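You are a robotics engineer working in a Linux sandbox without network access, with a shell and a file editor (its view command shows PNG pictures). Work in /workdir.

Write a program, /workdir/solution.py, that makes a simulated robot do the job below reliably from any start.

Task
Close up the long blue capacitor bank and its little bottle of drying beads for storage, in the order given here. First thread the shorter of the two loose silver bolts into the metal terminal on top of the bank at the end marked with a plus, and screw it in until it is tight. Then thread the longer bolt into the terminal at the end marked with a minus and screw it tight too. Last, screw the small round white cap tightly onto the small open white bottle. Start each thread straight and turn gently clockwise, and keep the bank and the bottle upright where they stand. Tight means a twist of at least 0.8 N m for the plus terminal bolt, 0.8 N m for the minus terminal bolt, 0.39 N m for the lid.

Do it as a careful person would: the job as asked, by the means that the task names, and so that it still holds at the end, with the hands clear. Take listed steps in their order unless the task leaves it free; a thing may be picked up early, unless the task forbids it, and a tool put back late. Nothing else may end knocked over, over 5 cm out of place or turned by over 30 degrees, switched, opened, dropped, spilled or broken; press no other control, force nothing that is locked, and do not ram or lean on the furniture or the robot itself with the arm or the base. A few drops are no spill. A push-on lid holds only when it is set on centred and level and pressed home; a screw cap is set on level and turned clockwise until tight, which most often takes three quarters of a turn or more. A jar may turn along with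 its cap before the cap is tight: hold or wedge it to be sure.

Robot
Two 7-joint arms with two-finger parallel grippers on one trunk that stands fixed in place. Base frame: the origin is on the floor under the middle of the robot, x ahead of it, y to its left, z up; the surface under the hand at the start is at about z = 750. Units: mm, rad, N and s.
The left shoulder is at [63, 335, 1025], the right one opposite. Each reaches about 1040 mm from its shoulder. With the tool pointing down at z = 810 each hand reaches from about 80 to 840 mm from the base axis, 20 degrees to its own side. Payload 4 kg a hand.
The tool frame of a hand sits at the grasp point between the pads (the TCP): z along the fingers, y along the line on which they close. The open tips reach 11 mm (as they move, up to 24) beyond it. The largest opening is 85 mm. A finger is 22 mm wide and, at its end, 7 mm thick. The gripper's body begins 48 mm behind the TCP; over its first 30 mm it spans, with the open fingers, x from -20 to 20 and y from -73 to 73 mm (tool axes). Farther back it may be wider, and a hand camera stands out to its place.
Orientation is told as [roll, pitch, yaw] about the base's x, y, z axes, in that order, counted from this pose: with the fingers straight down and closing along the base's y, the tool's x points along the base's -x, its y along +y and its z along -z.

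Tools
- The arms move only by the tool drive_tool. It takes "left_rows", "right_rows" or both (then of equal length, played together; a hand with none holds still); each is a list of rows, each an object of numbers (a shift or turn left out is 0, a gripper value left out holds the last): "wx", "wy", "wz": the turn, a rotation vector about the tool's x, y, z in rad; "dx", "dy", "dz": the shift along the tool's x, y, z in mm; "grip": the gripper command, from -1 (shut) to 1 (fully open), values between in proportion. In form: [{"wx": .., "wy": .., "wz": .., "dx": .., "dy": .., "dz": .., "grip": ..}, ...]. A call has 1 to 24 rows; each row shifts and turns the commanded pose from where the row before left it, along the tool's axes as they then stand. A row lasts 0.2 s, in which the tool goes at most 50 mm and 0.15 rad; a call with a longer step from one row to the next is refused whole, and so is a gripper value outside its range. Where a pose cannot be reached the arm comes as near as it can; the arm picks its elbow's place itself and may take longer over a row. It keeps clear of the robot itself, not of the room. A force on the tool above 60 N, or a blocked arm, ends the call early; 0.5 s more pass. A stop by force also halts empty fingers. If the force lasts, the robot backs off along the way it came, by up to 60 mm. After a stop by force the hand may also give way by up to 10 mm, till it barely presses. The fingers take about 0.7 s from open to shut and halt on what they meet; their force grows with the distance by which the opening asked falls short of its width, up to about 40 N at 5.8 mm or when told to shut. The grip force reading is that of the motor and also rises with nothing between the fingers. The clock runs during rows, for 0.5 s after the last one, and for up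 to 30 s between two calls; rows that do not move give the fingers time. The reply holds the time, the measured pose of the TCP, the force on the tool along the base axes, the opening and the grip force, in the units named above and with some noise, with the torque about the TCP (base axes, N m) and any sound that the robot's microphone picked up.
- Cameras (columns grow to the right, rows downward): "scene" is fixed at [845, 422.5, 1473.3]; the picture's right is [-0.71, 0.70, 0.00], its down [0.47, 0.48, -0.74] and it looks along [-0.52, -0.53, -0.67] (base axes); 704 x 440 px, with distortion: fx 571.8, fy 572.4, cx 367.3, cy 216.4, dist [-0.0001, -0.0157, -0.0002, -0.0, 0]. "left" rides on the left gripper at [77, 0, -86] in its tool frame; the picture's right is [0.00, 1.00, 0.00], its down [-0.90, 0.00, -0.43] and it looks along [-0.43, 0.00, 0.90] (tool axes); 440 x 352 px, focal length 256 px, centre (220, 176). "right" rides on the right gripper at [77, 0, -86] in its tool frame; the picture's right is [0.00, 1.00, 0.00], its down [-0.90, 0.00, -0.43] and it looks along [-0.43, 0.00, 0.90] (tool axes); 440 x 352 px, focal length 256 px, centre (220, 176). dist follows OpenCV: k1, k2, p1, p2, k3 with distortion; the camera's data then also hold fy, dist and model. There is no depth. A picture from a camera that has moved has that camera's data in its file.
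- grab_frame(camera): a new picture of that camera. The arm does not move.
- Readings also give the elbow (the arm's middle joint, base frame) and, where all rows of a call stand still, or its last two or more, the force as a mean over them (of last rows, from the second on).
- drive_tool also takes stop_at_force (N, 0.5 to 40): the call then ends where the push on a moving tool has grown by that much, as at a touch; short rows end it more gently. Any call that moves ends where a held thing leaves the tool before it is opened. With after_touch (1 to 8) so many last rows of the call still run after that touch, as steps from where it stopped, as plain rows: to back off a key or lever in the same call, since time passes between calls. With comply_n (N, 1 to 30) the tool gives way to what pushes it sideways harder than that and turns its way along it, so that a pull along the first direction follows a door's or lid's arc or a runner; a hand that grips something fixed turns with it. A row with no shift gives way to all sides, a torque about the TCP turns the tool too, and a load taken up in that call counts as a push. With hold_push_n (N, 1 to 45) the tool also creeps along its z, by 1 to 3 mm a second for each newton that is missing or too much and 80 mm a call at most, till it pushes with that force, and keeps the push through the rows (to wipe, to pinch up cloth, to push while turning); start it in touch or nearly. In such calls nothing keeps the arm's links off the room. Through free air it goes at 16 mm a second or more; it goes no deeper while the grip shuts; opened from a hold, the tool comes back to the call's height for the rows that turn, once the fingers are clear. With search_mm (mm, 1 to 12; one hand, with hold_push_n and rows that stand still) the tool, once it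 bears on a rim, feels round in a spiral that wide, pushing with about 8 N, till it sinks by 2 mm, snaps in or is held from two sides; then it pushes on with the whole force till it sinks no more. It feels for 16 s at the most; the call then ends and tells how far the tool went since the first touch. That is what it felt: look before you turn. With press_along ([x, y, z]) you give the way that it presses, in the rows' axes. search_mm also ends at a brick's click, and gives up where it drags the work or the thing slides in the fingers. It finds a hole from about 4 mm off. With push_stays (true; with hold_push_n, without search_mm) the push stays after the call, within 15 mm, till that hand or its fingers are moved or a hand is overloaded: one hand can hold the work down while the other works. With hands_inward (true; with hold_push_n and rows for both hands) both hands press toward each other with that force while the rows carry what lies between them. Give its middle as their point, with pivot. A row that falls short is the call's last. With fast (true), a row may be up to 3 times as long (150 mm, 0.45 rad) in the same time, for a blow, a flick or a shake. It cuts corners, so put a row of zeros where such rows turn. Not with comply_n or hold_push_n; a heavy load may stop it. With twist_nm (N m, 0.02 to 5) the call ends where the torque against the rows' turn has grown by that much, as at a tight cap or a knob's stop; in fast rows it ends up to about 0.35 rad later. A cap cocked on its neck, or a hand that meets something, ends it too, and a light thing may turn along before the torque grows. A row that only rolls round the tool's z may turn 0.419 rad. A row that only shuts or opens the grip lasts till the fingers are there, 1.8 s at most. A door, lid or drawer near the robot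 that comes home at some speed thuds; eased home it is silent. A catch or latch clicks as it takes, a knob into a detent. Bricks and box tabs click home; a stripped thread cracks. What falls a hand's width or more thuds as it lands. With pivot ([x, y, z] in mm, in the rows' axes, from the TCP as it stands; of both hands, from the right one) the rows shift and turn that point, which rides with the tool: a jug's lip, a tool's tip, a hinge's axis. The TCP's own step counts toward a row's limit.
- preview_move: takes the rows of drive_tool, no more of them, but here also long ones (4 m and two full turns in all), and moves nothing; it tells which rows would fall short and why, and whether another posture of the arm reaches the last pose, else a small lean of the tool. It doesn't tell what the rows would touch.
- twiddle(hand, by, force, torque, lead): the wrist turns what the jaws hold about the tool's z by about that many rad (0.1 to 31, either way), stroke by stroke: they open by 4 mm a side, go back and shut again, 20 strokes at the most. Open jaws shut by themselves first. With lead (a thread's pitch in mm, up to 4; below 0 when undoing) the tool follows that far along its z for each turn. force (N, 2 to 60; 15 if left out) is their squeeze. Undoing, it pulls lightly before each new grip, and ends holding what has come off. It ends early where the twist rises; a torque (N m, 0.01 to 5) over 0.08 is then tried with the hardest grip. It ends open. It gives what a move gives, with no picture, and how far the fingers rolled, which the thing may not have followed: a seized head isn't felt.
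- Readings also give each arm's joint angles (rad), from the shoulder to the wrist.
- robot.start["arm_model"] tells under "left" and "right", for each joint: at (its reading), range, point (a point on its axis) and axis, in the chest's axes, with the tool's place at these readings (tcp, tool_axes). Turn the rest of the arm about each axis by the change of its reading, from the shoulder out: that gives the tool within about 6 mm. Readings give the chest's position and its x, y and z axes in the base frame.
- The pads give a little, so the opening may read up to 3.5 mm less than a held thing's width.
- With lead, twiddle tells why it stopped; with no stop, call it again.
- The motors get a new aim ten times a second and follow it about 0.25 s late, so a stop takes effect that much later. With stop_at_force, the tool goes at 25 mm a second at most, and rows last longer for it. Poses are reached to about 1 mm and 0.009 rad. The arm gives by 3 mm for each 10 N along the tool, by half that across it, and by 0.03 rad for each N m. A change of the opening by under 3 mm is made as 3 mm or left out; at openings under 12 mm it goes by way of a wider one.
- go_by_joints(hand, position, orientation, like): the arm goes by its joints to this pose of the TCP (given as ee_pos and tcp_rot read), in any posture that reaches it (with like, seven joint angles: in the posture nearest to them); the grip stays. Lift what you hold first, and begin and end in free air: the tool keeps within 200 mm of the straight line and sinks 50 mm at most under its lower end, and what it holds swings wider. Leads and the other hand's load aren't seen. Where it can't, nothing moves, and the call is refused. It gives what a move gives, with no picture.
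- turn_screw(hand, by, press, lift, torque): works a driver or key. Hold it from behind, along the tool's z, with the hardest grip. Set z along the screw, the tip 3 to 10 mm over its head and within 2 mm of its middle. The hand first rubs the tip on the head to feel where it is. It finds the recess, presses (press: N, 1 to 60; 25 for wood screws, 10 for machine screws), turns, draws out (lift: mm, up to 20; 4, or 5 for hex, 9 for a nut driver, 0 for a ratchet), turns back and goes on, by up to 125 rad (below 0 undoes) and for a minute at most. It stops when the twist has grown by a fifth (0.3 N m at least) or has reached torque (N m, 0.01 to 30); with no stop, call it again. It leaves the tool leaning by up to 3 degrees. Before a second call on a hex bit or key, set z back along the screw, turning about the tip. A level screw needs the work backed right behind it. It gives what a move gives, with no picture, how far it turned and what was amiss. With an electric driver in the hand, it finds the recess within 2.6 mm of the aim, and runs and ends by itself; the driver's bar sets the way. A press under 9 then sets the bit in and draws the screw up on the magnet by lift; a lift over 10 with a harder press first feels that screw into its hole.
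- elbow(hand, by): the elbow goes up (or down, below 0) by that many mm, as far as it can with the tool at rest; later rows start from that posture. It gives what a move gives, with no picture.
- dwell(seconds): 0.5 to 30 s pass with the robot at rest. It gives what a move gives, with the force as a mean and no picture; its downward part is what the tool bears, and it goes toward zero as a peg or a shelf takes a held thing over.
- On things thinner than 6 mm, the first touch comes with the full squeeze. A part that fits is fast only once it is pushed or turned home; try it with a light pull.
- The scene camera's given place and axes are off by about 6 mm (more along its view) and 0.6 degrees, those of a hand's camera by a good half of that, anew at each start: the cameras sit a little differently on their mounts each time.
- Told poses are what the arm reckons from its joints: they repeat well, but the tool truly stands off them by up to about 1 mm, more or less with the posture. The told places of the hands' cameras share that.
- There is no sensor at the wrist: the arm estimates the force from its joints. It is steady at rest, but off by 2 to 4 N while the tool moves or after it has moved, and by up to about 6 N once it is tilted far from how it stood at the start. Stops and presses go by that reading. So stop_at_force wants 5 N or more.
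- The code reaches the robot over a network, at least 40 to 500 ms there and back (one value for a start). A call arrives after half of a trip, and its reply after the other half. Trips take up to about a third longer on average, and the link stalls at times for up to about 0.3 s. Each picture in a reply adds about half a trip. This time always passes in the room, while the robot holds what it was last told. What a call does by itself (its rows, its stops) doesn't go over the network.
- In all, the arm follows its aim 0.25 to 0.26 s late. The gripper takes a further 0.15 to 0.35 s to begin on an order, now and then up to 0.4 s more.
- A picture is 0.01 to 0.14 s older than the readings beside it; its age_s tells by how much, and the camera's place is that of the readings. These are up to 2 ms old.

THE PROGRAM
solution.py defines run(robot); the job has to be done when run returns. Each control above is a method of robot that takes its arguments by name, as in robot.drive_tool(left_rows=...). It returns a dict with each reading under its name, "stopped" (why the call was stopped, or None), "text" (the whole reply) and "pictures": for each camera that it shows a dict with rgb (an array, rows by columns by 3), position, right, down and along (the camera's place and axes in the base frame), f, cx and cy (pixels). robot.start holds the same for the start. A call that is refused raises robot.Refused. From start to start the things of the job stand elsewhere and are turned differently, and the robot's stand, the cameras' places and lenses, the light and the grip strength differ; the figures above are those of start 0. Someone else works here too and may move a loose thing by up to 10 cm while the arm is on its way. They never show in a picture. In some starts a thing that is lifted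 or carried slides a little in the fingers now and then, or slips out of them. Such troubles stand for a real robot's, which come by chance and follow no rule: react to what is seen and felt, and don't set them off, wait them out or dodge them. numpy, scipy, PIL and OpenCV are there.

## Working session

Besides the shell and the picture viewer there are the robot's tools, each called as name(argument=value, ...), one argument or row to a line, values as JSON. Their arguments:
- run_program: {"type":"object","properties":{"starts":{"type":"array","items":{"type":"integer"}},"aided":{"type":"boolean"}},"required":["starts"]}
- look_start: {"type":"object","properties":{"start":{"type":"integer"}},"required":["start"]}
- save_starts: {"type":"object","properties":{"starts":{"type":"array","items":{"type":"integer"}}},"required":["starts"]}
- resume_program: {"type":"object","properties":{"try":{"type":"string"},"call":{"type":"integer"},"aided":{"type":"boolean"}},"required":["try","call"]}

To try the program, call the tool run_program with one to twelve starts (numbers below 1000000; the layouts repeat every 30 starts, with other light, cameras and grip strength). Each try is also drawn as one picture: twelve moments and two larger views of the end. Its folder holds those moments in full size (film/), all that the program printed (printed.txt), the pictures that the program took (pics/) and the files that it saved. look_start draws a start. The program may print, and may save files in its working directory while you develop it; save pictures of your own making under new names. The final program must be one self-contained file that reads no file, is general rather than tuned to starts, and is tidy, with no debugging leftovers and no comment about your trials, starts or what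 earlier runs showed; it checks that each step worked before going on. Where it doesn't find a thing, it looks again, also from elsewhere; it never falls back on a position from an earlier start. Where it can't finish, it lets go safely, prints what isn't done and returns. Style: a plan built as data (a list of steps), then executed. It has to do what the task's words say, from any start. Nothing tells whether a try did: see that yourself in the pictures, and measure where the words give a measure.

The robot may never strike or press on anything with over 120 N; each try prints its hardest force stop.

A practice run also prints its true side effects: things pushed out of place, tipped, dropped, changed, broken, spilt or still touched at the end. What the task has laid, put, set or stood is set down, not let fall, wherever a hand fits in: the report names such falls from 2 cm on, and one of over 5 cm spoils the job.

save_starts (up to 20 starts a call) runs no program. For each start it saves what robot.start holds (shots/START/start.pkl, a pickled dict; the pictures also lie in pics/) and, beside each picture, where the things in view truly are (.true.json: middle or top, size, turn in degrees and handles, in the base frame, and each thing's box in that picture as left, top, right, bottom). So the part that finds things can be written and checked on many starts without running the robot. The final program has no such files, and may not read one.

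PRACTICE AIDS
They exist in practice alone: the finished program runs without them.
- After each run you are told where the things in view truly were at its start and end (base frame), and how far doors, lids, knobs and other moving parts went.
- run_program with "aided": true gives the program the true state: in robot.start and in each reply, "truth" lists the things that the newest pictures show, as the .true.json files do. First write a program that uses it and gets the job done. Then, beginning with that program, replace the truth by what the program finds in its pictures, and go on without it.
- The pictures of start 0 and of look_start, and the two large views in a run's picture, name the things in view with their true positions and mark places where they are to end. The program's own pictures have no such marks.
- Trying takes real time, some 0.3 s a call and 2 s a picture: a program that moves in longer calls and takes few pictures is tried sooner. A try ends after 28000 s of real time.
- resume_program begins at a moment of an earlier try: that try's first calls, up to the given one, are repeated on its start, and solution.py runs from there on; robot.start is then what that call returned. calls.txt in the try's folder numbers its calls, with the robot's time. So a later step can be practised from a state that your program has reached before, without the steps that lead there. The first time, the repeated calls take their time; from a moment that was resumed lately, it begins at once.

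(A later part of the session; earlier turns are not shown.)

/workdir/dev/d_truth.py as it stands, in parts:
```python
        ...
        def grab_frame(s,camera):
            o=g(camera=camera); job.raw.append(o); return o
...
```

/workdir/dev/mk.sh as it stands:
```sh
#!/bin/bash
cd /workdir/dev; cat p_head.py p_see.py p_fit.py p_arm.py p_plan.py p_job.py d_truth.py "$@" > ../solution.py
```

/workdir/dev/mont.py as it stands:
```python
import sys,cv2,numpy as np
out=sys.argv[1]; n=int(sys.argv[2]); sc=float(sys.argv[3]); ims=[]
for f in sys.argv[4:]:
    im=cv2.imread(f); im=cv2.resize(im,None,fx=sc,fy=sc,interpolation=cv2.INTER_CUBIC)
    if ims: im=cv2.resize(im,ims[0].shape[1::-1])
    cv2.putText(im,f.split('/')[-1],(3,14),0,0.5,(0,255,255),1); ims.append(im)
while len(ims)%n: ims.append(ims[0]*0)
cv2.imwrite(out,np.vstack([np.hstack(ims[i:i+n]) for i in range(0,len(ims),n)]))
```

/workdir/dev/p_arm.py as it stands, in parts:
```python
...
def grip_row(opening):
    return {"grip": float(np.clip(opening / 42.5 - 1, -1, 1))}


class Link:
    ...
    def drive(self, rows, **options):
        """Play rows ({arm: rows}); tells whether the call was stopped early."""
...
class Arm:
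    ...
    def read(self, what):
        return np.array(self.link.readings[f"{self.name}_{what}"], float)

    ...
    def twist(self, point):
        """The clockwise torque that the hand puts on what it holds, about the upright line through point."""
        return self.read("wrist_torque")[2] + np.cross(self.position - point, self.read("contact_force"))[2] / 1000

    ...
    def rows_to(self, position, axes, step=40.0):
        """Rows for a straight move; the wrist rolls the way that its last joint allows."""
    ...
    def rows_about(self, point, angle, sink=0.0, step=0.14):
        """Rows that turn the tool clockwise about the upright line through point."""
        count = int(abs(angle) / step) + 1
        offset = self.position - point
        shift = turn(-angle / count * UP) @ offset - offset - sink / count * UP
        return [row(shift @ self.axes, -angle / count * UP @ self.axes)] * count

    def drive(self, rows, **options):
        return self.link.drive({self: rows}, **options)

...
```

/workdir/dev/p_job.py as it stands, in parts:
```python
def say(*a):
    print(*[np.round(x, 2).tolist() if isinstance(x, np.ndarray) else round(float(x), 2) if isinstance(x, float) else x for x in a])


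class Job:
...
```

```bash
cd /workdir/dev; for i in 6 7 8 9 10 11 12 13; do echo "== e$i"; cut -c1-170 e$i.py | head -30; done 2>/dev/null | grep -v "^ *$" | head -150
```

```text
== e6
def run(robot):
    b=B(robot); h='right'
    def back():
        b.grip(h,0.0)
        a=b.last['right_joint angles'][6]; n=max(1,int(np.ceil(abs(1.3-a)/0.4)))
        b.call('drive_tool',right_rows=[{'wz':-(1.3-a)/n}]*n)
    def trial(tag,z,rate=0.1):
        print('=====',tag)
        R=rotz(b.last['right_tcp_rot'][2])@R0
        b.move(h,[608.7,-207.8,z],R,step=6,show=False);b.move(h,[608.7,-207.8,z],R,step=6,show=False)
        b.grip(h,-1)
        for tw in (0.4,0.6,0.8,1.0):
            o=b.call('drive_tool',show=h,right_rows=[{'wz':rate}]*int(min(24,1.1/rate)),twist_nm=tw)
            if not o['stopped']: break
            b.call('drive_tool',right_rows=[{'grip':0.0},{'wz':-0.1},{'grip':-1},{}])
        b.tr(h,'plus terminal bolt','super')
        back()
    trial('hex',955.5)
    trial('flange',945)
    trial('washer',918.5)
== e7
def run(robot):
    b=B(robot); h='right'
    def back(g=0.0):
        b.call('drive_tool',right_rows=[{'grip':g}])
        a=b.last['right_joint angles'][6]; n=max(1,int(np.ceil(abs(1.3-a)/0.4)))
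        b.call('drive_tool',right_rows=[{'wz':-(1.3-a)/n}]*n)
    def go(z,yaw=None):
        R=rotz(b.last['right_tcp_rot'][2] if yaw is None else yaw)@R0
        b.move(h,[608.7,-207.8,z],R,step=6,show=False);b.move(h,[608.7,-207.8,z],R,step=6,show=False)
    def peak(tag,z,ths,rate=0.1,ang=0.8,**k):
        print('=====',tag)
        for tw in ths:
            go(z,-1.05); b.call('drive_tool',right_rows=[{'grip':-1},{},{}])
            op=b.last['right_opening']
            o=b.call('drive_tool',right_rows=[{'wz':rate}]*int(min(24,np.ceil(ang/rate))),twist_nm=tw,**k)
            print('  th',tw,'op',op,'->',o['right_opening'],'yaw',o['right_tcp_rot'][2],'Tz',o['right_wrist_torque'][2],'F',o['right_contact_force'],(o['stopped'] or '-')
            b.call('drive_tool',right_rows=[{'grip':0.0}])
            if not o['stopped']: break
        b.tr(h,'plus terminal bolt','super')
    peak('hex slow',955.5,(0.45,0.5,0.55,0.6,0.7),0.04)
    peak('hex quick',955.5,(0.5,0.55,0.6,0.7,0.8,0.9),0.4)
    peak('flange',945,(0.1,0.15,0.2,0.25,0.3,0.35,0.4),0.1)
    peak('washer',916,(0.2,0.3,0.4,0.5,0.6,0.8),0.1)
    go(955.5,-1.05)
    b.call('twiddle',show=h,hand=h,by=2.0,lead=1.25,torque=0.9,force=60); b.tr(h,'plus terminal bolt','super')
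== e8
def run(robot):
    b=B(robot); h='right'
    def go(z,yaw=None):
        R=rotz(b.last['right_tcp_rot'][2] if yaw is None else yaw)@R0
        b.move(h,[608.7,-207.8,z],R,step=6,show=False);b.move(h,[608.7,-207.8,z],R,step=6,show=False)
    print('=== hex + press')
    for tw in (0.5,0.6,0.7,0.8):
        go(956,-1.2); b.call('drive_tool',right_rows=[{'grip':-1},{},{}])
        b.call('drive_tool',show=h,right_rows=[{}]*8,hold_push_n=45)
        o=b.call('drive_tool',show=h,right_rows=[{'wz':0.05}]*14,twist_nm=tw,hold_push_n=45)
        b.tr(h,'plus terminal bolt','super')
        b.call('drive_tool',right_rows=[{'dz':-4}]*3+[{'grip':0.0}])
        if not o['stopped']: break
    go(975,-1.2)
    print('=== tips on washer + flange')
    for tw in (0.5,0.6,0.7,0.8):
        go(922,-1.2); b.call('drive_tool',right_rows=[{'grip':-1},{},{}])
        b.call('drive_tool',show=h,right_rows=[{}]*8,hold_push_n=45)
        o=b.call('drive_tool',show=h,right_rows=[{'wz':0.05}]*14,twist_nm=tw,hold_push_n=45)
        b.tr(h,'plus terminal bolt','super')
        b.call('drive_tool',right_rows=[{'dz':-4}]*3+[{'grip':0.0}])
        if not o['stopped']: break
    b.pic('scene','s')
== e9
def run(robot):
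    b=B(robot); st=dict(robot.start); print('arm_model' in st)
    st=pickle.load(open('/workdir/shots/0/start.pkl','rb')) if 'arm_model' not in st else st
    L=Arm(st,'left'); c=np.array([608.7,-207.8,894.])
    az=np.radians(-25); g=np.radians(15); R=side(az,g); u=np.array([np.cos(az),np.sin(az),0])
    corner=c+u*5+[0,0,-2.8]; p=corner-R@[-11,0,23.5]
    pre=p-u*90+[0,0,25]
    q=L.best(pre,R); print(q,L.fk(q)[2][3])
    yawA=az
    b.move('right',[608.7,-207.8,956],rotz(-1.2)@R0,step=6)
    b.call('go_by_joints',show='left',hand='left',position=list(pre+[0,0,60]),orientation=list(rpy_of(R)),like=list(q))
    b.move('left',pre,R,grip=0.05); b.pic('left','pre'); b.pic('scene','s0')
    print(robot.preview_move(left_rows=b.rows('left',p,R,10))['text'])
    b.move('left',p+[0,0,6],R,step=10,stop_at_force=10); b.pic('left','near'); b.pic('scene','s1'); b.pic('right','r1')
    b.call('drive_tool',show='left',left_rows=b.rows('left',b.pose('left')[0]-[0,0,12],R,1),stop_at_force=6);b.pic('left','touch')
    b.grip('left',-1); b.pic('left','grip'); b.pic('right','r2')
== e10
def run(robot):
    b=B(robot); c=np.array([608.7,-207.8,894.])
    b.call('drive_tool',show='right',right_rows=[{'wz':-0.15},{'grip':-1},{},{}])
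    def row(h,d):
        p,R=b.pose(h); w=R.T@[0,0,-d]; s=R.T@((rotz(-d)-np.eye(3))@(p-c))
        return dict(zip(['wx','wy','wz','dx','dy','dz'],map(float,[*w,*s])))
    def tz(h): return b.last[h+'_wrist_torque'][2]+np.cross(b.pose(h)[0]-c,b.last[h+'_contact_force'])[2]/1000
    def rep():
        o=robot.grab_frame(camera='left'); T={t['name']:t for t in o['truth']}
        print('Tl %.2f Tr %.2f sum %.2f'%(tz('left'),tz('right'),tz('left')+tz('right')),'yaw',b.last['left_tcp_rot'][2],b.last['right_tcp_rot'][2],'F',b.last['left_conta
    rep()
    for i in range(18):
        b.call('drive_tool',left_rows=[row('left',0.02)]*2,right_rows=[row('right',0.02)]*2); rep()
    b.call('drive_tool',left_rows=[{'grip':0.05}],right_rows=[{'grip':-0.3}]); rep()
== e11
def run(robot):
    b=B(robot); h='right'
    def go(z,yaw=None):
        R=rotz(b.last['right_tcp_rot'][2] if yaw is None else yaw)@R0
        b.move(h,[608.7,-207.8,z],R,step=6,show=False);b.move(h,[608.7,-207.8,z],R,step=6,show=False)
    def yaw():
        T={t['name']:t for t in robot.grab_frame(camera='right')['truth']}
        return [T[n]['yaw'] for n in('plus terminal bolt','supercapacitor bank') if n in T]
    b.call('drive_tool',right_rows=[{'grip':0.0}])
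    for tw in (0.03,0.06,0.1,0.15,0.2):
        go(975,-1.05); o=b.call('drive_tool',right_rows=[{'wz':0.05}]*12,twist_nm=tw); print('free',tw,(o['stopped'] or '-')[:20])
        if not o['stopped']: break
    go(916,-1.05); b.call('drive_tool',show=h,right_rows=[{'grip':-1},{},{}])
    for i in range(24):
        o=b.call('drive_tool',right_rows=[{'wz':0.015}])
        print('yaw %.1f'%np.degrees(o['right_tcp_rot'][2]),'Tz',o['right_wrist_torque'][2],o['right_contact_force'],o['right_opening'],yaw() if i%2 else '')
    b.call('drive_tool',show=h,right_rows=[{'grip':0.0}])
    go(916,-1.05)
    b.call('twiddle',show=h,hand=h,by=1.0,torque=0.9,force=60); print(yaw())
== e12
def run(robot):
    b=B(robot); t0=time.time()
    o=b.call('drive_tool',left_rows=[{'grip':-1},{},{}],right_rows=[{'grip':-1},{},{}])
    print('GRIP',o['left_grasp_force'],o['right_grasp_force'],o['left_opening'],o['right_opening'])
== e13
def run(robot):
    b=B(robot); T={}
    def both(pl,pr):
        a=b.rows('left',pl,R0,45); c=b.rows('right',pr,R0,45); n=max(len(a),len(c))
        b.call('drive_tool',left_rows=a+[{}]*(n-len(a)),right_rows=c+[{}]*(n-len(c)))
    def pic(c,tag):
        o=b.pic(c,tag)
        for t in o['truth']: T[t['name']]=t
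    both([380,300,1100],[380,-200,1100]); pic('left','l0'); pic('right','r0')
    both([520,300,1100],[520,-200,1100]); pic('left','l1'); pic('right','r1')
    both([400,330,1100],[400,20,1100]); pic('right','r2')
    pickle.dump(T,open('truth.pkl','wb'))
    out=[]
    for h,o in(('left',[400,-350,1100]),('right',[400,350,1100])):
        b.move('right' if h=='left' else 'left',o,R0,show=False)
        c=np.array(T['lid']['centre'])
        b.move(h,[c[0],c[1],1000],R0,show=False); pic(h,h+'cap1000')
        c=np.array(T['lid']['centre'])
        b.move(h,[c[0],c[1],830],R0,show=False); pic(h,h+'cap830')
        c=np.array(T['lid']['centre'])
        b.move(h,[c[0],c[1],777],R0,step=15,grip=0.1,show=False,stop_at_force=10)
```

```bash
cd /workdir; python dev/mont.py /tmp/m.png 3 1.1 runs/028_start6/pics/{197_left,211_right,238_right}.png; grep "^Tl" runs/016_start0/printed.txt | cut -c1-260
```

```text
Tl 0.06 Tr -0.05 sum 0.01 yaw -2.941 -1.395 F [0.7, 0.3, 4.3] [-2.4, -0.7, -1.3] op 27.6 27.6 [(109.0, [609.0, -208.0, 911.0]), (104.0, [571.0, -54.0, 821.0])] None
Tl 0.39 Tr 0.07 sum 0.46 yaw -2.979 -1.431 F [2.3, -1.8, 2.4] [-3.4, -0.9, -1.9] op 27.6 27.6 [(107.0, [609.0, -208.0, 911.0]), (104.0, [571.0, -54.0, 821.0])] None
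Tl 0.41 Tr 0.07 sum 0.48 yaw -3.017 -1.473 F [0.5, -1.8, 3.8] [-2.8, -0.3, -0.6] op 27.6 27.6 [(105.0, [609.0, -208.0, 911.0]), (104.0, [571.0, -54.0, 821.0])] None
Tl 0.18 Tr 0.20 sum 0.38 yaw -3.058 -1.513 F [0.5, -0.6, 2.9] [-2.7, 0.0, -1.2] op 27.6 27.6 [(103.0, [609.0, -208.0, 911.0]), (104.0, [571.0, -54.0, 821.0])] None
Tl 0.69 Tr 0.15 sum 0.84 yaw -3.092 -1.548 F [1.5, -3.9, 4.0] [-0.6, -0.1, -1.5] op 27.6 27.6 [(101.0, [609.0, -208.0, 911.0]), (104.0, [571.0, -54.0, 821.0])] None
Tl 0.37 Tr 0.23 sum 0.60 yaw -3.128 -1.585 F [1.9, -1.6, 3.1] [0.0, -0.9, -1.3] op 27.6 27.6 [(99.0, [609.0, -208.0, 911.0]), (104.0, [571.0, -54.0, 821.0])] None
Tl 0.67 Tr 0.31 sum 0.98 yaw 3.116 -1.626 F [1.8, -3.0, 2.5] [-0.1, -1.1, -1.0] op 27.6 27.6 [(96.0, [609.0, -208.0, 911.0]), (104.0, [571.0, -54.0, 821.0])] None
Tl 0.57 Tr 0.35 sum 0.92 yaw 3.079 -1.663 F [3.5, -2.8, 4.0] [0.5, -0.4, -1.4] op 27.6 27.6 [(94.0, [609.0, -208.0, 911.0]), (104.0, [571.0, -54.0, 821.0])] None
Tl 0.61 Tr 0.47 sum 1.08 yaw 3.037 -1.705 F [3.3, -3.5, 3.1] [0.7, -0.6, -1.6] op 27.6 27.6 [(93.0, [608.0, -208.0, 911.0]), (104.0, [571.0, -54.0, 821.0])] None
Tl 0.76 Tr 0.54 sum 1.30 yaw 3.01 -1.742 F [2.9, -4.2, 1.4] [-2.4, 0.7, -1.7] op 27.6 27.6 [(91.0, [609.0, -208.0, 911.0]), (104.0, [571.0, -54.0, 821.0])] None
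Tl 0.45 Tr 0.55 sum 1.00 yaw 2.964 -1.776 F [-0.6, -2.0, 2.2] [-1.4, -1.4, -1.4] op 27.6 27.6 [(90.0, [608.0, -208.0, 911.0]), (104.0, [571.0, -53.0, 821.0])] None
Tl 0.66 Tr 0.58 sum 1.24 yaw 2.936 -1.817 F [1.3, -3.8, 0.5] [-1.4, -0.7, -1.7] op 27.6 27.6 [(89.0, [608.0, -208.0, 911.0]), (104.0, [571.0, -53.0, 821.0])] None
Tl 0.30 Tr 0.41 sum 0.71 yaw 2.904 -1.862 F [0.9, -2.3, 1.9] [-3.2, -1.3, -1.4] op 26.8 27.6 [(88.0, [608.0, -208.0, 911.0]), (104.0, [571.0, -53.0, 821.0])] None
Tl 0.35 Tr 0.38 sum 0.73 yaw 2.841 -1.904 F [1.1, -1.6, 3.1] [-3.1, -1.4, -1.4] op 26.8 28.0 [(88.0, [608.0, -208.0, 911.0]), (104.0, [571.0, -53.0, 821.0])] None
Tl 0.37 Tr 0.29 sum 0.66 yaw 2.797 -1.949 F [2.6, -3.3, 3.4] [-2.3, 0.1, -0.8] op 26.8 28.0 [(88.0, [608.0, -208.0, 911.0]), (104.0, [571.0, -53.0, 821.0])] None
Tl -0.05 Tr -0.03 sum -0.08 yaw 2.796 -1.96 F [0.5, 0.7, 3.6] [0.9, -0.7, -1.5] op 38.0 38.4 [(88.0, [608.0, -208.0, 911.0]), (104.0, [571.0, -53.0, 821.0])] None
```

```bash
cd /workdir; grep -n "" runs/028_start6/trace.txt | awk 'NR>=128 && NR<=152' | cut -c1-190; sed -n 165,178p runs/028_start6/calls.txt; grep -E "go_by" runs/028_start6/trace.txt | cut -c1-200; tail -7 runs/028_start6/trace.txt | cut -c1-200
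```

```text
128:337.3 drive l 23 [647.6, 17.5, 957.0] [0, 0, -119] [0.4, 1.0, -0.5, 0.5, 0.4, 1.6, -1.7] el [396, 206, 1245] F [-0.8, -1.6, -0.1] 13.9 stopped in row 2 (left hand): the torque grew by th
129:338.9 drive l 3 [647.5, 17.5, 957.0] [0, 0, -119] [0.4, 1.0, -0.5, 0.5, 0.4, 1.6, -1.7] el [396, 206, 1245] F [-0.8, -1.9, -0.1] 30.4  
130:339.9 drive l 2 [647.1, 17.2, 971.5] [0, 0, -119] [0.4, 1.0, -0.5, 0.5, 0.4, 1.7, -1.7] el [395, 202, 1245] F [-1.5, -1.7, 0.5] 30.4  
131:342.4 drive l 2 [647.2, 17.7, 980.3] [0, 0, -119] [0.4, 1.0, -0.5, 0.4, 0.4, 1.7, -1.7] el [395, 200, 1244] F [-2.4, -1.4, 0.9] 30.4  
132:346.2 drive l 16 [480.5, 585.1, 1059.3] [0, 0, -150] [-0.9, 0.5, -0.7, 1.2, 0.3, 1.5, -0.3] el [178, 504, 1389] F [-0.9, -1.7, 0.6] 30.4  
133:347.2 drive l 2 [480.1, 584.1, 1060.5] [0, 0, -150] [-0.9, 0.5, -0.7, 1.2, 0.3, 1.5, -0.3] el [177, 503, 1390] F [-0.8, -1.2, 0.4] 30.4  
134:348.8 drive l 3 [480.5, 584.8, 1059.9] [0, 0, -149] [-0.9, 0.5, -0.7, 1.2, 0.3, 1.5, -0.3] el [177, 504, 1390] F [0.3, -0.7, 0.8] 42.3  
135:356.6 go_by l 0 [638.3, 101.9, 1074.9] [0, 80, 96] [-0.1, 0.8, -0.0, 1.4, -1.4, 1.5, 2.2] el [357, 379, 1319] F [-1.4, 1.4, 0.8] 42.3  
136:358.2 drive l 5 [639.3, 102.3, 918.1] [0, 80, 96] [-0.1, 1.1, -0.0, 1.4, -1.4, 1.4, 2.5] el [425, 390, 1226] F [-1.2, 0.6, 0.2] 42.3  
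137:359.4 drive l 3 [642.4, 61.5, 917.0] [0, 80, 96] [-0.1, 1.1, -0.0, 1.5, -1.5, 1.4, 2.5] el [428, 364, 1226] F [-1.4, 1.2, 1.7] 42.3  
138:360.3 drive l 2 [642.6, 62.7, 918.6] [0, 80, 96] [-0.1, 1.1, -0.0, 1.4, -1.5, 1.4, 2.5] el [427, 364, 1227] F [-1.3, 1.4, 1.0] 42.3  
139:362.5 drive l 4 [646.4, 32.3, 910.4] [0, 80, 96] [-0.0, 1.1, -0.0, 1.4, -1.5, 1.3, 2.5] el [433, 349, 1219] F [-0.2, -0.1, 1.2] 42.3  
140:365.8 drive l 12 [646.7, 32.1, 902.6] [0, 80, 96] [-0.0, 1.1, -0.0, 1.4, -1.5, 1.3, 2.5] el [436, 349, 1214] F [0.3, 1.2, 2.4] 42.3 stopped in row 12 (left hand): the force on the tool c
141:366.7 drive l 2 [646.3, 32.3, 903.1] [0, 80, 96] [-0.0, 1.1, -0.0, 1.4, -1.5, 1.3, 2.5] el [435, 349, 1214] F [0.2, 1.2, 1.0] 42.3  
142:368.7 drive l 3 [646.1, 32.4, 903.4] [0, 80, 96] [-0.0, 1.1, -0.0, 1.4, -1.5, 1.3, 2.5] el [435, 349, 1215] F [-1.0, 1.1, 1.0] 27.5  
143:370.5 drive r 3 [479.7, -586.5, 1060.2] [0, 0, 149] [-0.2, 0.5, 0.5, 1.3, -0.2, 1.5, 0.2] el [243, -382, 1400] F [-0.5, -1.6, 0.1] 38.1  
144:374.5 drive r 17 [518.5, 4.0, 949.3] [0, 0, -174] [0.7, 0.7, 0.2, 1.2, -0.1, 1.3, -0.4] el [267, -161, 1350] F [0.6, -0.3, -0.2] 38.1  
145:380.4 drive r 5 [648.2, 15.9, 950.2] [0, 0, -174] [0.6, 1.1, 0.2, 0.4, -0.1, 1.7, -0.4] el [378, -139, 1224] F [0.0, -0.4, 0.5] 38.1  
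146:381.4 drive r 2 [647.5, 17.3, 949.8] [0, 0, -174] [0.6, 1.1, 0.2, 0.4, -0.1, 1.7, -0.4] el [374, -138, 1228] F [-0.2, -0.6, -0.5] 38.1  
147:386.8 drive r 24 [647.5, 16.8, 926.3] [0, 0, -174] [0.6, 1.1, 0.2, 0.5, -0.1, 1.6, -0.4] el [372, -137, 1231] F [-0.6, -2.1, -0.4] 38.1  
148:391.0 drive r 24 [647.3, 17.8, 912.4] [0, 0, -174] [0.6, 1.1, 0.2, 0.5, -0.1, 1.5, -0.4] el [372, -136, 1230] F [0.0, -0.3, 1.0] 38.1 stopped in row 18 (right hand): the force on the too
149:392.0 drive r 2 [647.4, 17.8, 913.7] [0, 0, -174] [0.6, 1.1, 0.2, 0.5, -0.1, 1.5, -0.4] el [372, -136, 1230] F [0.4, -0.2, -0.4] 38.1  
150:393.6 drive r 3 [647.4, 18.0, 913.9] [0, 0, -174] [0.6, 1.1, 0.2, 0.5, -0.1, 1.5, -0.4] el [372, -136, 1231] F [-0.2, 0.8, -0.4] 28.1  
151:395.6 drive l 5 [646.6, 32.4, 903.4] [0, 80, 94] [-0.0, 1.1, -0.0, 1.4, -1.5, 1.4, 2.5] el [437, 349, 1210] F [-1.7, 0.3, 1.2] 27.5  
152:395.6 drive r 5 [647.5, 18.0, 913.9] [0, 0, -176] [0.6, 1.1, 0.2, 0.5, -0.1, 1.6, -0.4] el [373, -136, 1229] F [0.6, 3.5, -0.1] 28.1  
165 366.7 s drive_tool
166 368.7 s drive_tool
167 370.5 s drive_tool
168 374.5 s drive_tool
169 380.4 s drive_tool
170 381.4 s drive_tool
171 386.8 s drive_tool
172 391.0 s drive_tool
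173 392.0 s drive_tool
174 393.6 s drive_tool
175 393.9 s grab_frame
176 395.6 s drive_tool
177 395.6 s grab_frame
178 397.2 s drive_tool
8.1 go_by l 0 [479.7, 584.6, 1059.7] [0, 0, -149] [-0.6, 0.4, -0.0, 1.2, 0.0, 1.5, 0.0] el [208, 430, 1406] F [0.1, -0.1, -0.1] 85.2  
16.4 go_by r 0 [480.0, -586.7, 1059.4] [0, 0, 149] [-0.5, 0.4, 0.0, 1.2, -0.0, 1.5, 0.0] el [212, -429, 1405] F [-0.6, -0.7, 0.0] 85.2  
356.6 go_by l 0 [638.3, 101.9, 1074.9] [0, 80, 96] [-0.1, 0.8, -0.0, 1.4, -1.4, 1.5, 2.2] el [357, 379, 1319] F [-1.4, 1.4, 0.8] 42.3  
432.7 go_by l 0 [479.4, 584.9, 1060.3] [0, 0, -149] [-0.5, 0.4, 0.0, 1.2, -0.0, 1.5, 0.0] el [211, 425, 1406] F [-0.1, -0.5, 1.0] 40.5  
417.0 drive r 2 [647.6, 17.0, 950.7] [0, 0, 159] [0.6, 1.1, 0.2, 0.4, -0.2, 1.7, -0.9] el [373, -134, 1226] F [-0.8, -1.6, 0.2] 40.5  
418.6 drive r 5 [517.0, 3.8, 950.1] [0, 1, 159] [0.7, 0.7, 0.2, 1.2, -0.1, 1.3, -0.9] el [260, -153, 1350] F [-0.6, -1.3, -0.4] 40.8  
422.6 drive r 17 [481.0, -587.0, 1057.5] [0, 0, 149] [-0.3, 0.5, 0.5, 1.3, -0.2, 1.5, 0.2] el [241, -389, 1400] F [-0.3, -1.0, -1.4] 40.5  
423.6 drive r 2 [480.0, -586.1, 1060.4] [0, 0, 149] [-0.3, 0.5, 0.5, 1.3, -0.2, 1.5, 0.2] el [239, -387, 1401] F [-0.9, -1.2, -0.4] 40.5  
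425.2 drive l 3 [678.4, 96.2, 916.1] [1, 80, 70] [-0.1, 1.6, -0.1, 0.1, -1.2, 2.0, 1.8] el [479, 366, 1017] F [-0.7, 1.7, -0.3] 40.5  
427.5 drive l 5 [677.0, 96.8, 1059.5] [1, 80, 69] [-0.1, 1.4, -0.1, 0.0, -1.3, 2.0, 1.5] el [475, 366, 1082] F [-1.6, 1.6, -0.1] 40.5  
432.7 go_by l 0 [479.4, 584.9, 1060.3] [0, 0, -149] [-0.5, 0.4, 0.0, 1.2, -0.0, 1.5, 0.0] el [211, 425, 1406] F [-0.1, -0.5, 1.0] 40.5  
```

View /tmp/m.png

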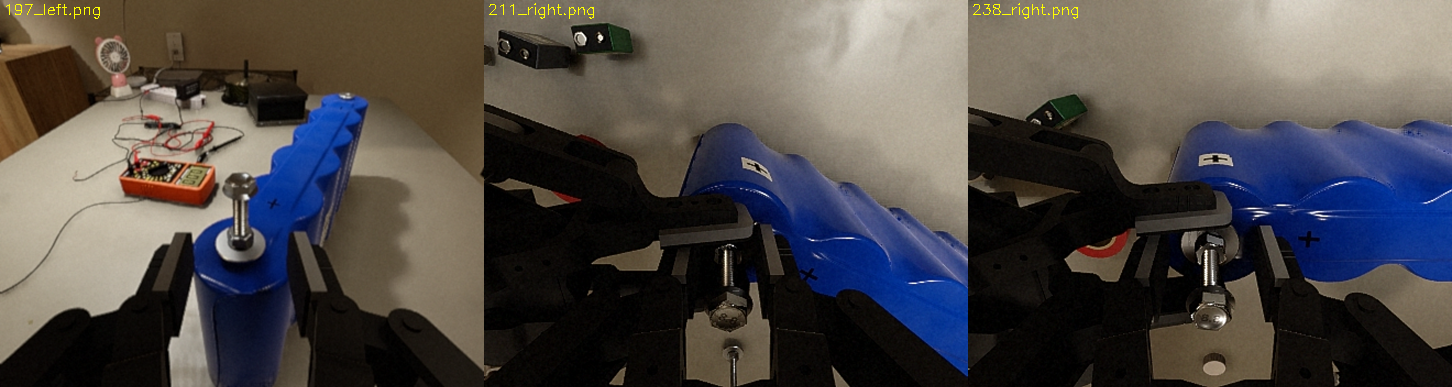

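```bash
cd /workdir/dev && cat > e25.py <<'EOF'
def run(robot):
    job=Job(robot); L,R=job.arms; c=np.array([647.6,17.2,894.])
    def yaw():
        T={t['name']:t for t in robot.grab_frame(camera='right')['truth']}
        return [T[n]['yaw'] for n in('plus terminal bolt','supercapacitor bank') if n in T]
    p0={a:(a.position,a.axes) for a in job.arms}
    for k,(n,d) in enumerate([(12,0.04),(12,0.04),(12,0.04)]):
        for i in range(n):
            job.link.drive({a:a.rows_about(c,d,step=0.05)+[{}]*(2 if k!=1 else 0) for a in job.arms})
            say(k,round(np.degrees(R.angle),1),'T',L.twist(c),R.twist(c),'raw',L.read('wrist_torque')[2],R.read('wrist_torque')[2],L.opening,R.opening,'F',L.read('contact_force'),R.read('contact_force'),yaw() if i%2 else '')
        job.link.drive({a:[grip_row(38),{}] for a in job.arms}); say('open',L.twist(c),R.twist(c),yaw())
        job.link.drive({a:a.rows_to(*p0[a])+[{}] for a in job.arms}); say('back',L.twist(c),R.twist(c))
        job.link.drive({a:[grip_row(0),{},{}] for a in job.arms}); say('shut',L.twist(c),R.twist(c),L.opening,R.opening,L.read('grasp_force'),R.read('grasp_force'))
EOF
./mk.sh e25.py
```

```text
(no output)
```

resume_program(
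  try="runs/028_start6",
  call=174,
  aided=true,
)

```text
start 6: the program ran to its end; ended at 450 s after 66 calls; force stops 0; side effects: plus washer is still touched; picture: runs/029_start6/film.png
truly, at the start (base frame, mm): supercapacitor bank middle [590.0, -131.0, 821.0], turned -111.0 degrees; silica gel bottle middle [373.0, 249.0, 782.0], turned 65.0 degrees; plus terminal bolt middle [380.0, -180.0, 776.0], turned 90.0 degrees; lid middle [370.0, 120.0, 756.0], turned 90.0 degrees; steel parts dish middle [650.0, 345.0, 771.0], turned 90.0 degrees; insulating tape middle [620.0, 150.0, 759.0], turned 90.0 degrees; plus terminal nut middle [380.0, -180.0, 765.0], turned to 90.0 degrees (shut 0.0, open 7862.0); plus terminal washer middle [380.0, -180.0, 758.0], slid to -0.2 (shut 0.0, open 27.0); minus terminal bolt middle [380.0, -20.0, 784.0], turned 90.0 degrees; round battery middle [715.0, 241.0, 757.0], turned 78.0 degrees; nine-volt battery middle [718.0, 165.0, 774.0], turned 75.0 degrees; minus terminal nut middle [380.0, -20.0, 765.0], turned to 90.0 degrees (shut 0.0, open 12470.0); minus terminal washer middle [380.0, -20.0, 758.0], slid to -0.2 (shut 0.0, open 43.0); round battery middle [750.0, 241.0, 757.0], turned 98.0 degrees; pen pot middle [595.0, 570.0, 799.0], turned 90.0 degrees; nine-volt battery middle [730.0, 115.0, 774.0], turned 100.0 degrees
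truly, at the end (base frame, mm): supercapacitor bank middle [590.0, -130.0, 821.0], turned -112.0 degrees; silica gel bottle middle [373.0, 249.0, 782.0], turned 65.0 degrees; plus terminal bolt middle [649.0, 17.0, 911.0], turned -134.0 degrees; plus terminal nut middle [649.0, 17.0, 900.0], turned to 90.0 degrees (shut 0.0, open 7862.0); plus terminal washer middle [649.0, 17.0, 894.0], slid to -0.1 (shut 0.0, open 27.0); nine-volt battery middle [730.0, 115.0, 774.0], turned 100.0 degrees; insulating tape middle [620.0, 150.0, 759.0], turned 90.0 degrees; nine-volt battery middle [718.0, 165.0, 774.0], turned 75.0 degrees; round battery middle [715.0, 241.0, 757.0], turned 78.0 degrees; round battery middle [750.0, 241.0, 757.0], turned 98.0 degrees; test lamp middle [850.0, 150.0, 771.0], turned 82.0 degrees; minus terminal bolt middle [380.0, -20.0, 784.0], turned 90.0 degrees; minus terminal nut middle [380.0, -20.0, 765.0], turned to 90.0 degrees (shut 0.0, open 12470.0); minus terminal washer middle [380.0, -20.0, 758.0], slid to -0.2 (shut 0.0, open 43.0); black clip lead middle [863.0, -143.0, 752.0]; ceramic fuse middle [840.0, 247.0, 753.0], turned 75.0 degrees
truly, parts that move: plus terminal nut turns from 0 (shut) to 7862 (open) degrees: 90 at the start, 90 to 90 on the way, 90 at the end; plus terminal washer slides from 0 (shut) to 27 (open) mm: -0.2 at the start, -0.2 to 0 on the way, -0.1 at the end; minus terminal nut turns from 0 (shut) to 12470 (open) degrees: 90 at the start, 90 to 90 on the way, 90 at the end; minus terminal washer slides from 0 (shut) to 43 (open) mm: -0.2 at the start, -0.2 to -0.2 on the way, -0.2 at the end; disc case lid turns from 0 (shut) to 175 (open) degrees: -0 at the start, -0 to -0 on the way, -0 at the end; black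 probe-end clip lever turns from 0 (shut) to 38 (open) degrees: 3.1 at the start, 3.1 to 3.1 on the way, 3.1 at the end; red probe-end clip lever turns from 0 (shut) to 38 (open) degrees: 3.4 at the start, 3.4 to 3.4 on the way, 3.4 at the end; multimeter range dial turns from 0 (shut) to 180 (open) degrees: 54 at the start, 54 to 54 on the way, 54 at the end
0.8] [1.7, -2.4, -0.6] 
0 -20.5 T 0.14 0.44 raw 0.18 0.44 27.5 28.1 F [3.3, 0.3, 0.7] [-0.1, -2.1, 0.6] [-133.0, -112.0]
open -0.04 -0.04 [-133.0, -112.0]
back -0.0 -0.06
shut 0.14 -0.01 27.5 27.5 30.9 30.3
1 4.8 T 0.24 0.28 raw 0.29 0.28 27.5 27.5 F [3.2, -1.2, 0.0] [-1.1, -1.7, -0.7] 
1 2.6 T 0.35 0.42 raw 0.39 0.42 27.5 27.5 F [2.6, -1.6, -1.0] [-0.9, -1.6, -0.4] [-133.0, -112.0]
1 0.5 T 0.39 0.45 raw 0.44 0.45 27.5 27.5 F [3.0, -1.2, -1.2] [-0.2, -1.3, -1.1] 
1 -1.7 T 0.45 0.49 raw 0.5 0.49 27.5 27.5 F [3.2, 0.3, -0.1] [-0.1, -1.1, -2.5] [-133.0, -112.0]
1 -4.0 T 0.26 0.54 raw 0.31 0.54 27.5 28.1 F [3.6, 0.4, 0.6] [-0.3, -1.5, -3.8] 
1 -6.6 T 0.52 0.56 raw 0.54 0.56 26.9 28.1 F [1.5, 1.1, 0.1] [0.1, -1.6, -2.8] [-134.0, -112.0]
1 -8.7 T 0.53 0.47 raw 0.55 0.47 26.9 28.1 F [1.5, 1.3, -0.2] [-0.3, -0.2, -4.4] 
1 -11.2 T 0.46 0.39 raw 0.49 0.39 27.2 28.1 F [2.2, 0.6, -0.1] [-0.7, -0.7, -4.6] [-134.0, -112.0]
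1 -13.7 T 0.68 0.3 raw 0.69 0.3 27.5 27.5 F [1.2, 2.0, -0.3] [-0.8, -1.8, -3.7] 
1 -15.6 T 0.82 0.39 raw 0.81 0.39 27.5 27.5 F [0.5, 2.6, 1.1] [-0.3, -1.2, -4.0] [-134.0, -112.0]
1 -18.1 T 1.01 0.37 raw 1.01 0.37 27.5 27.5 F [1.2, 3.2, -0.1] [-1.1, -1.7, -4.2] 
1 -19.9 T 0.85 0.43 raw 0.82 0.43 27.5 27.5 F [-0.1, 4.3, 0.4] [0.0, -1.8, -4.4] [-134.0, -112.0]
open 0.36 0.11 [-134.0, -112.0]
back 0.03 0.01
shut 0.14 0.03 27.5 28.1 30.1 31.1
2 4.5 T 0.34 0.19 raw 0.37 0.19 27.5 27.5 F [1.7, 0.3, 1.0] [0.6, -3.2, -0.6] 
2 2.3 T 0.26 0.34 raw 0.26 0.34 27.5 27.5 F [0.4, 2.3, 1.6] [0.6, -2.4, -0.4] [-134.0, -111.0]
2 -0.1 T 0.33 0.34 raw 0.36 0.34 27.5 27.5 F [2.1, 0.7, 1.5] [0.7, -2.8, -0.4] 
2 -2.3 T 0.25 0.5 raw 0.3 0.5 27.5 27.5 F [3.5, 0.8, 1.2] [1.6, -1.6, -1.9] [-134.0, -111.0]
2 -4.7 T 0.34 0.33 raw 0.35 0.33 27.2 28.1 F [0.5, 1.0, 1.3] [0.4, -3.8, 0.2] 
2 -7.1 T 0.16 0.27 raw 0.2 0.27 26.9 28.1 F [2.5, -0.8, 1.8] [2.5, -0.7, 0.1] [-134.0, -111.0]
2 -9.2 T 0.52 0.18 raw 0.54 0.18 26.9 28.1 F [1.6, -0.2, 1.0] [0.9, -1.4, 0.5] 
2 -11.7 T 0.3 0.15 raw 0.34 0.15 27.2 28.1 F [2.8, 0.1, 1.1] [1.6, -2.5, 0.3] [-134.0, -111.0]
2 -14.0 T 0.39 0.23 raw 0.43 0.23 27.5 27.5 F [3.0, 0.5, 1.2] [2.5, -2.4, 0.2] 
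2 -16.0 T 0.53 0.26 raw 0.49 0.26 27.5 27.5 F [-1.7, 2.3, 1.3] [0.9, -3.0, 0.0] [-134.0, -111.0]
2 -18.3 T 0.36 0.36 raw 0.36 0.36 27.5 27.5 F [0.8, 1.1, 0.4] [1.5, -1.1, -1.0] 
2 -20.4 T 0.68 0.29 raw 0.66 0.29 27.5 27.5 F [0.3, 3.1, 0.6] [0.6, -0.6, -0.6] [-134.0, -112.0]
open 0.28 -0.11 [-134.0, -112.0]
back 0.23 0.06
shut 0.24 -0.14 27.5 28.1 31.2 30.5
```

```bash
head -22 /workdir/runs/029_start6/printed.txt
```

```text
0 4.3 T 0.33 -0.05 raw 0.3 -0.05 27.2 28.1 F [-2.0, 1.1, 0.7] [0.6, 2.8, -0.4] 
0 1.9 T 0.1 0.2 raw 0.09 0.2 27.2 28.1 F [-1.0, 0.8, 0.2] [0.8, 3.4, -0.7] [-126.0, -111.0]
0 -0.1 T 0.07 0.24 raw 0.06 0.24 27.2 28.1 F [-0.5, 0.5, 0.3] [0.5, 2.7, -0.1] 
0 -2.4 T 0.22 0.32 raw 0.23 0.32 26.9 28.1 F [0.4, 0.2, 0.3] [-0.9, 2.9, -0.2] [-128.0, -111.0]
0 -4.8 T 0.35 0.3 raw 0.33 0.3 26.9 28.1 F [-1.1, 0.5, 1.3] [-4.0, 0.6, 0.7] 
0 -7.3 T 0.29 0.3 raw 0.28 0.3 27.2 28.1 F [-1.3, -1.8, 1.2] [-0.1, 0.2, -0.1] [-129.0, -111.0]
0 -9.2 T 0.29 0.2 raw 0.33 0.2 27.5 27.5 F [2.0, -1.9, 1.1] [-0.3, -0.6, 0.1] 
0 -11.4 T 0.3 0.26 raw 0.35 0.26 27.5 27.5 F [2.8, -2.3, 1.8] [-0.4, -1.1, 0.3] [-129.0, -111.0]
0 -13.9 T 0.21 0.29 raw 0.19 0.29 27.5 27.5 F [-1.6, -0.5, 2.0] [1.6, 0.7, -0.8] 
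0 -16.0 T 0.25 0.33 raw 0.3 0.33 27.5 27.5 F [3.1, -0.9, 0.6] [0.7, -2.0, -0.6] [-131.0, -112.0]
0 -18.4 T 0.36 0.39 raw 0.4 0.39 27.5 27.5 F [2.6, 0.1, 0.8] [1.7, -2.4, -0.6] 
0 -20.5 T 0.14 0.44 raw 0.18 0.44 27.5 28.1 F [3.3, 0.3, 0.7] [-0.1, -2.1, 0.6] [-133.0, -112.0]
open -0.04 -0.04 [-133.0, -112.0]
back -0.0 -0.06
shut 0.14 -0.01 27.5 27.5 30.9 30.3
1 4.8 T 0.24 0.28 raw 0.29 0.28 27.5 27.5 F [3.2, -1.2, 0.0] [-1.1, -1.7, -0.7] 
1 2.6 T 0.35 0.42 raw 0.39 0.42 27.5 27.5 F [2.6, -1.6, -1.0] [-0.9, -1.6, -0.4] [-133.0, -112.0]
1 0.5 T 0.39 0.45 raw 0.44 0.45 27.5 27.5 F [3.0, -1.2, -1.2] [-0.2, -1.3, -1.1] 
1 -1.7 T 0.45 0.49 raw 0.5 0.49 27.5 27.5 F [3.2, 0.3, -0.1] [-0.1, -1.1, -2.5] [-133.0, -112.0]
1 -4.0 T 0.26 0.54 raw 0.31 0.54 27.5 28.1 F [3.6, 0.4, 0.6] [-0.3, -1.5, -3.8] 
1 -6.6 T 0.52 0.56 raw 0.54 0.56 26.9 28.1 F [1.5, 1.1, 0.1] [0.1, -1.6, -2.8] [-134.0, -112.0]
1 -8.7 T 0.53 0.47 raw 0.55 0.47 26.9 28.1 F [1.5, 1.3, -0.2] [-0.3, -0.2, -4.4] 
```

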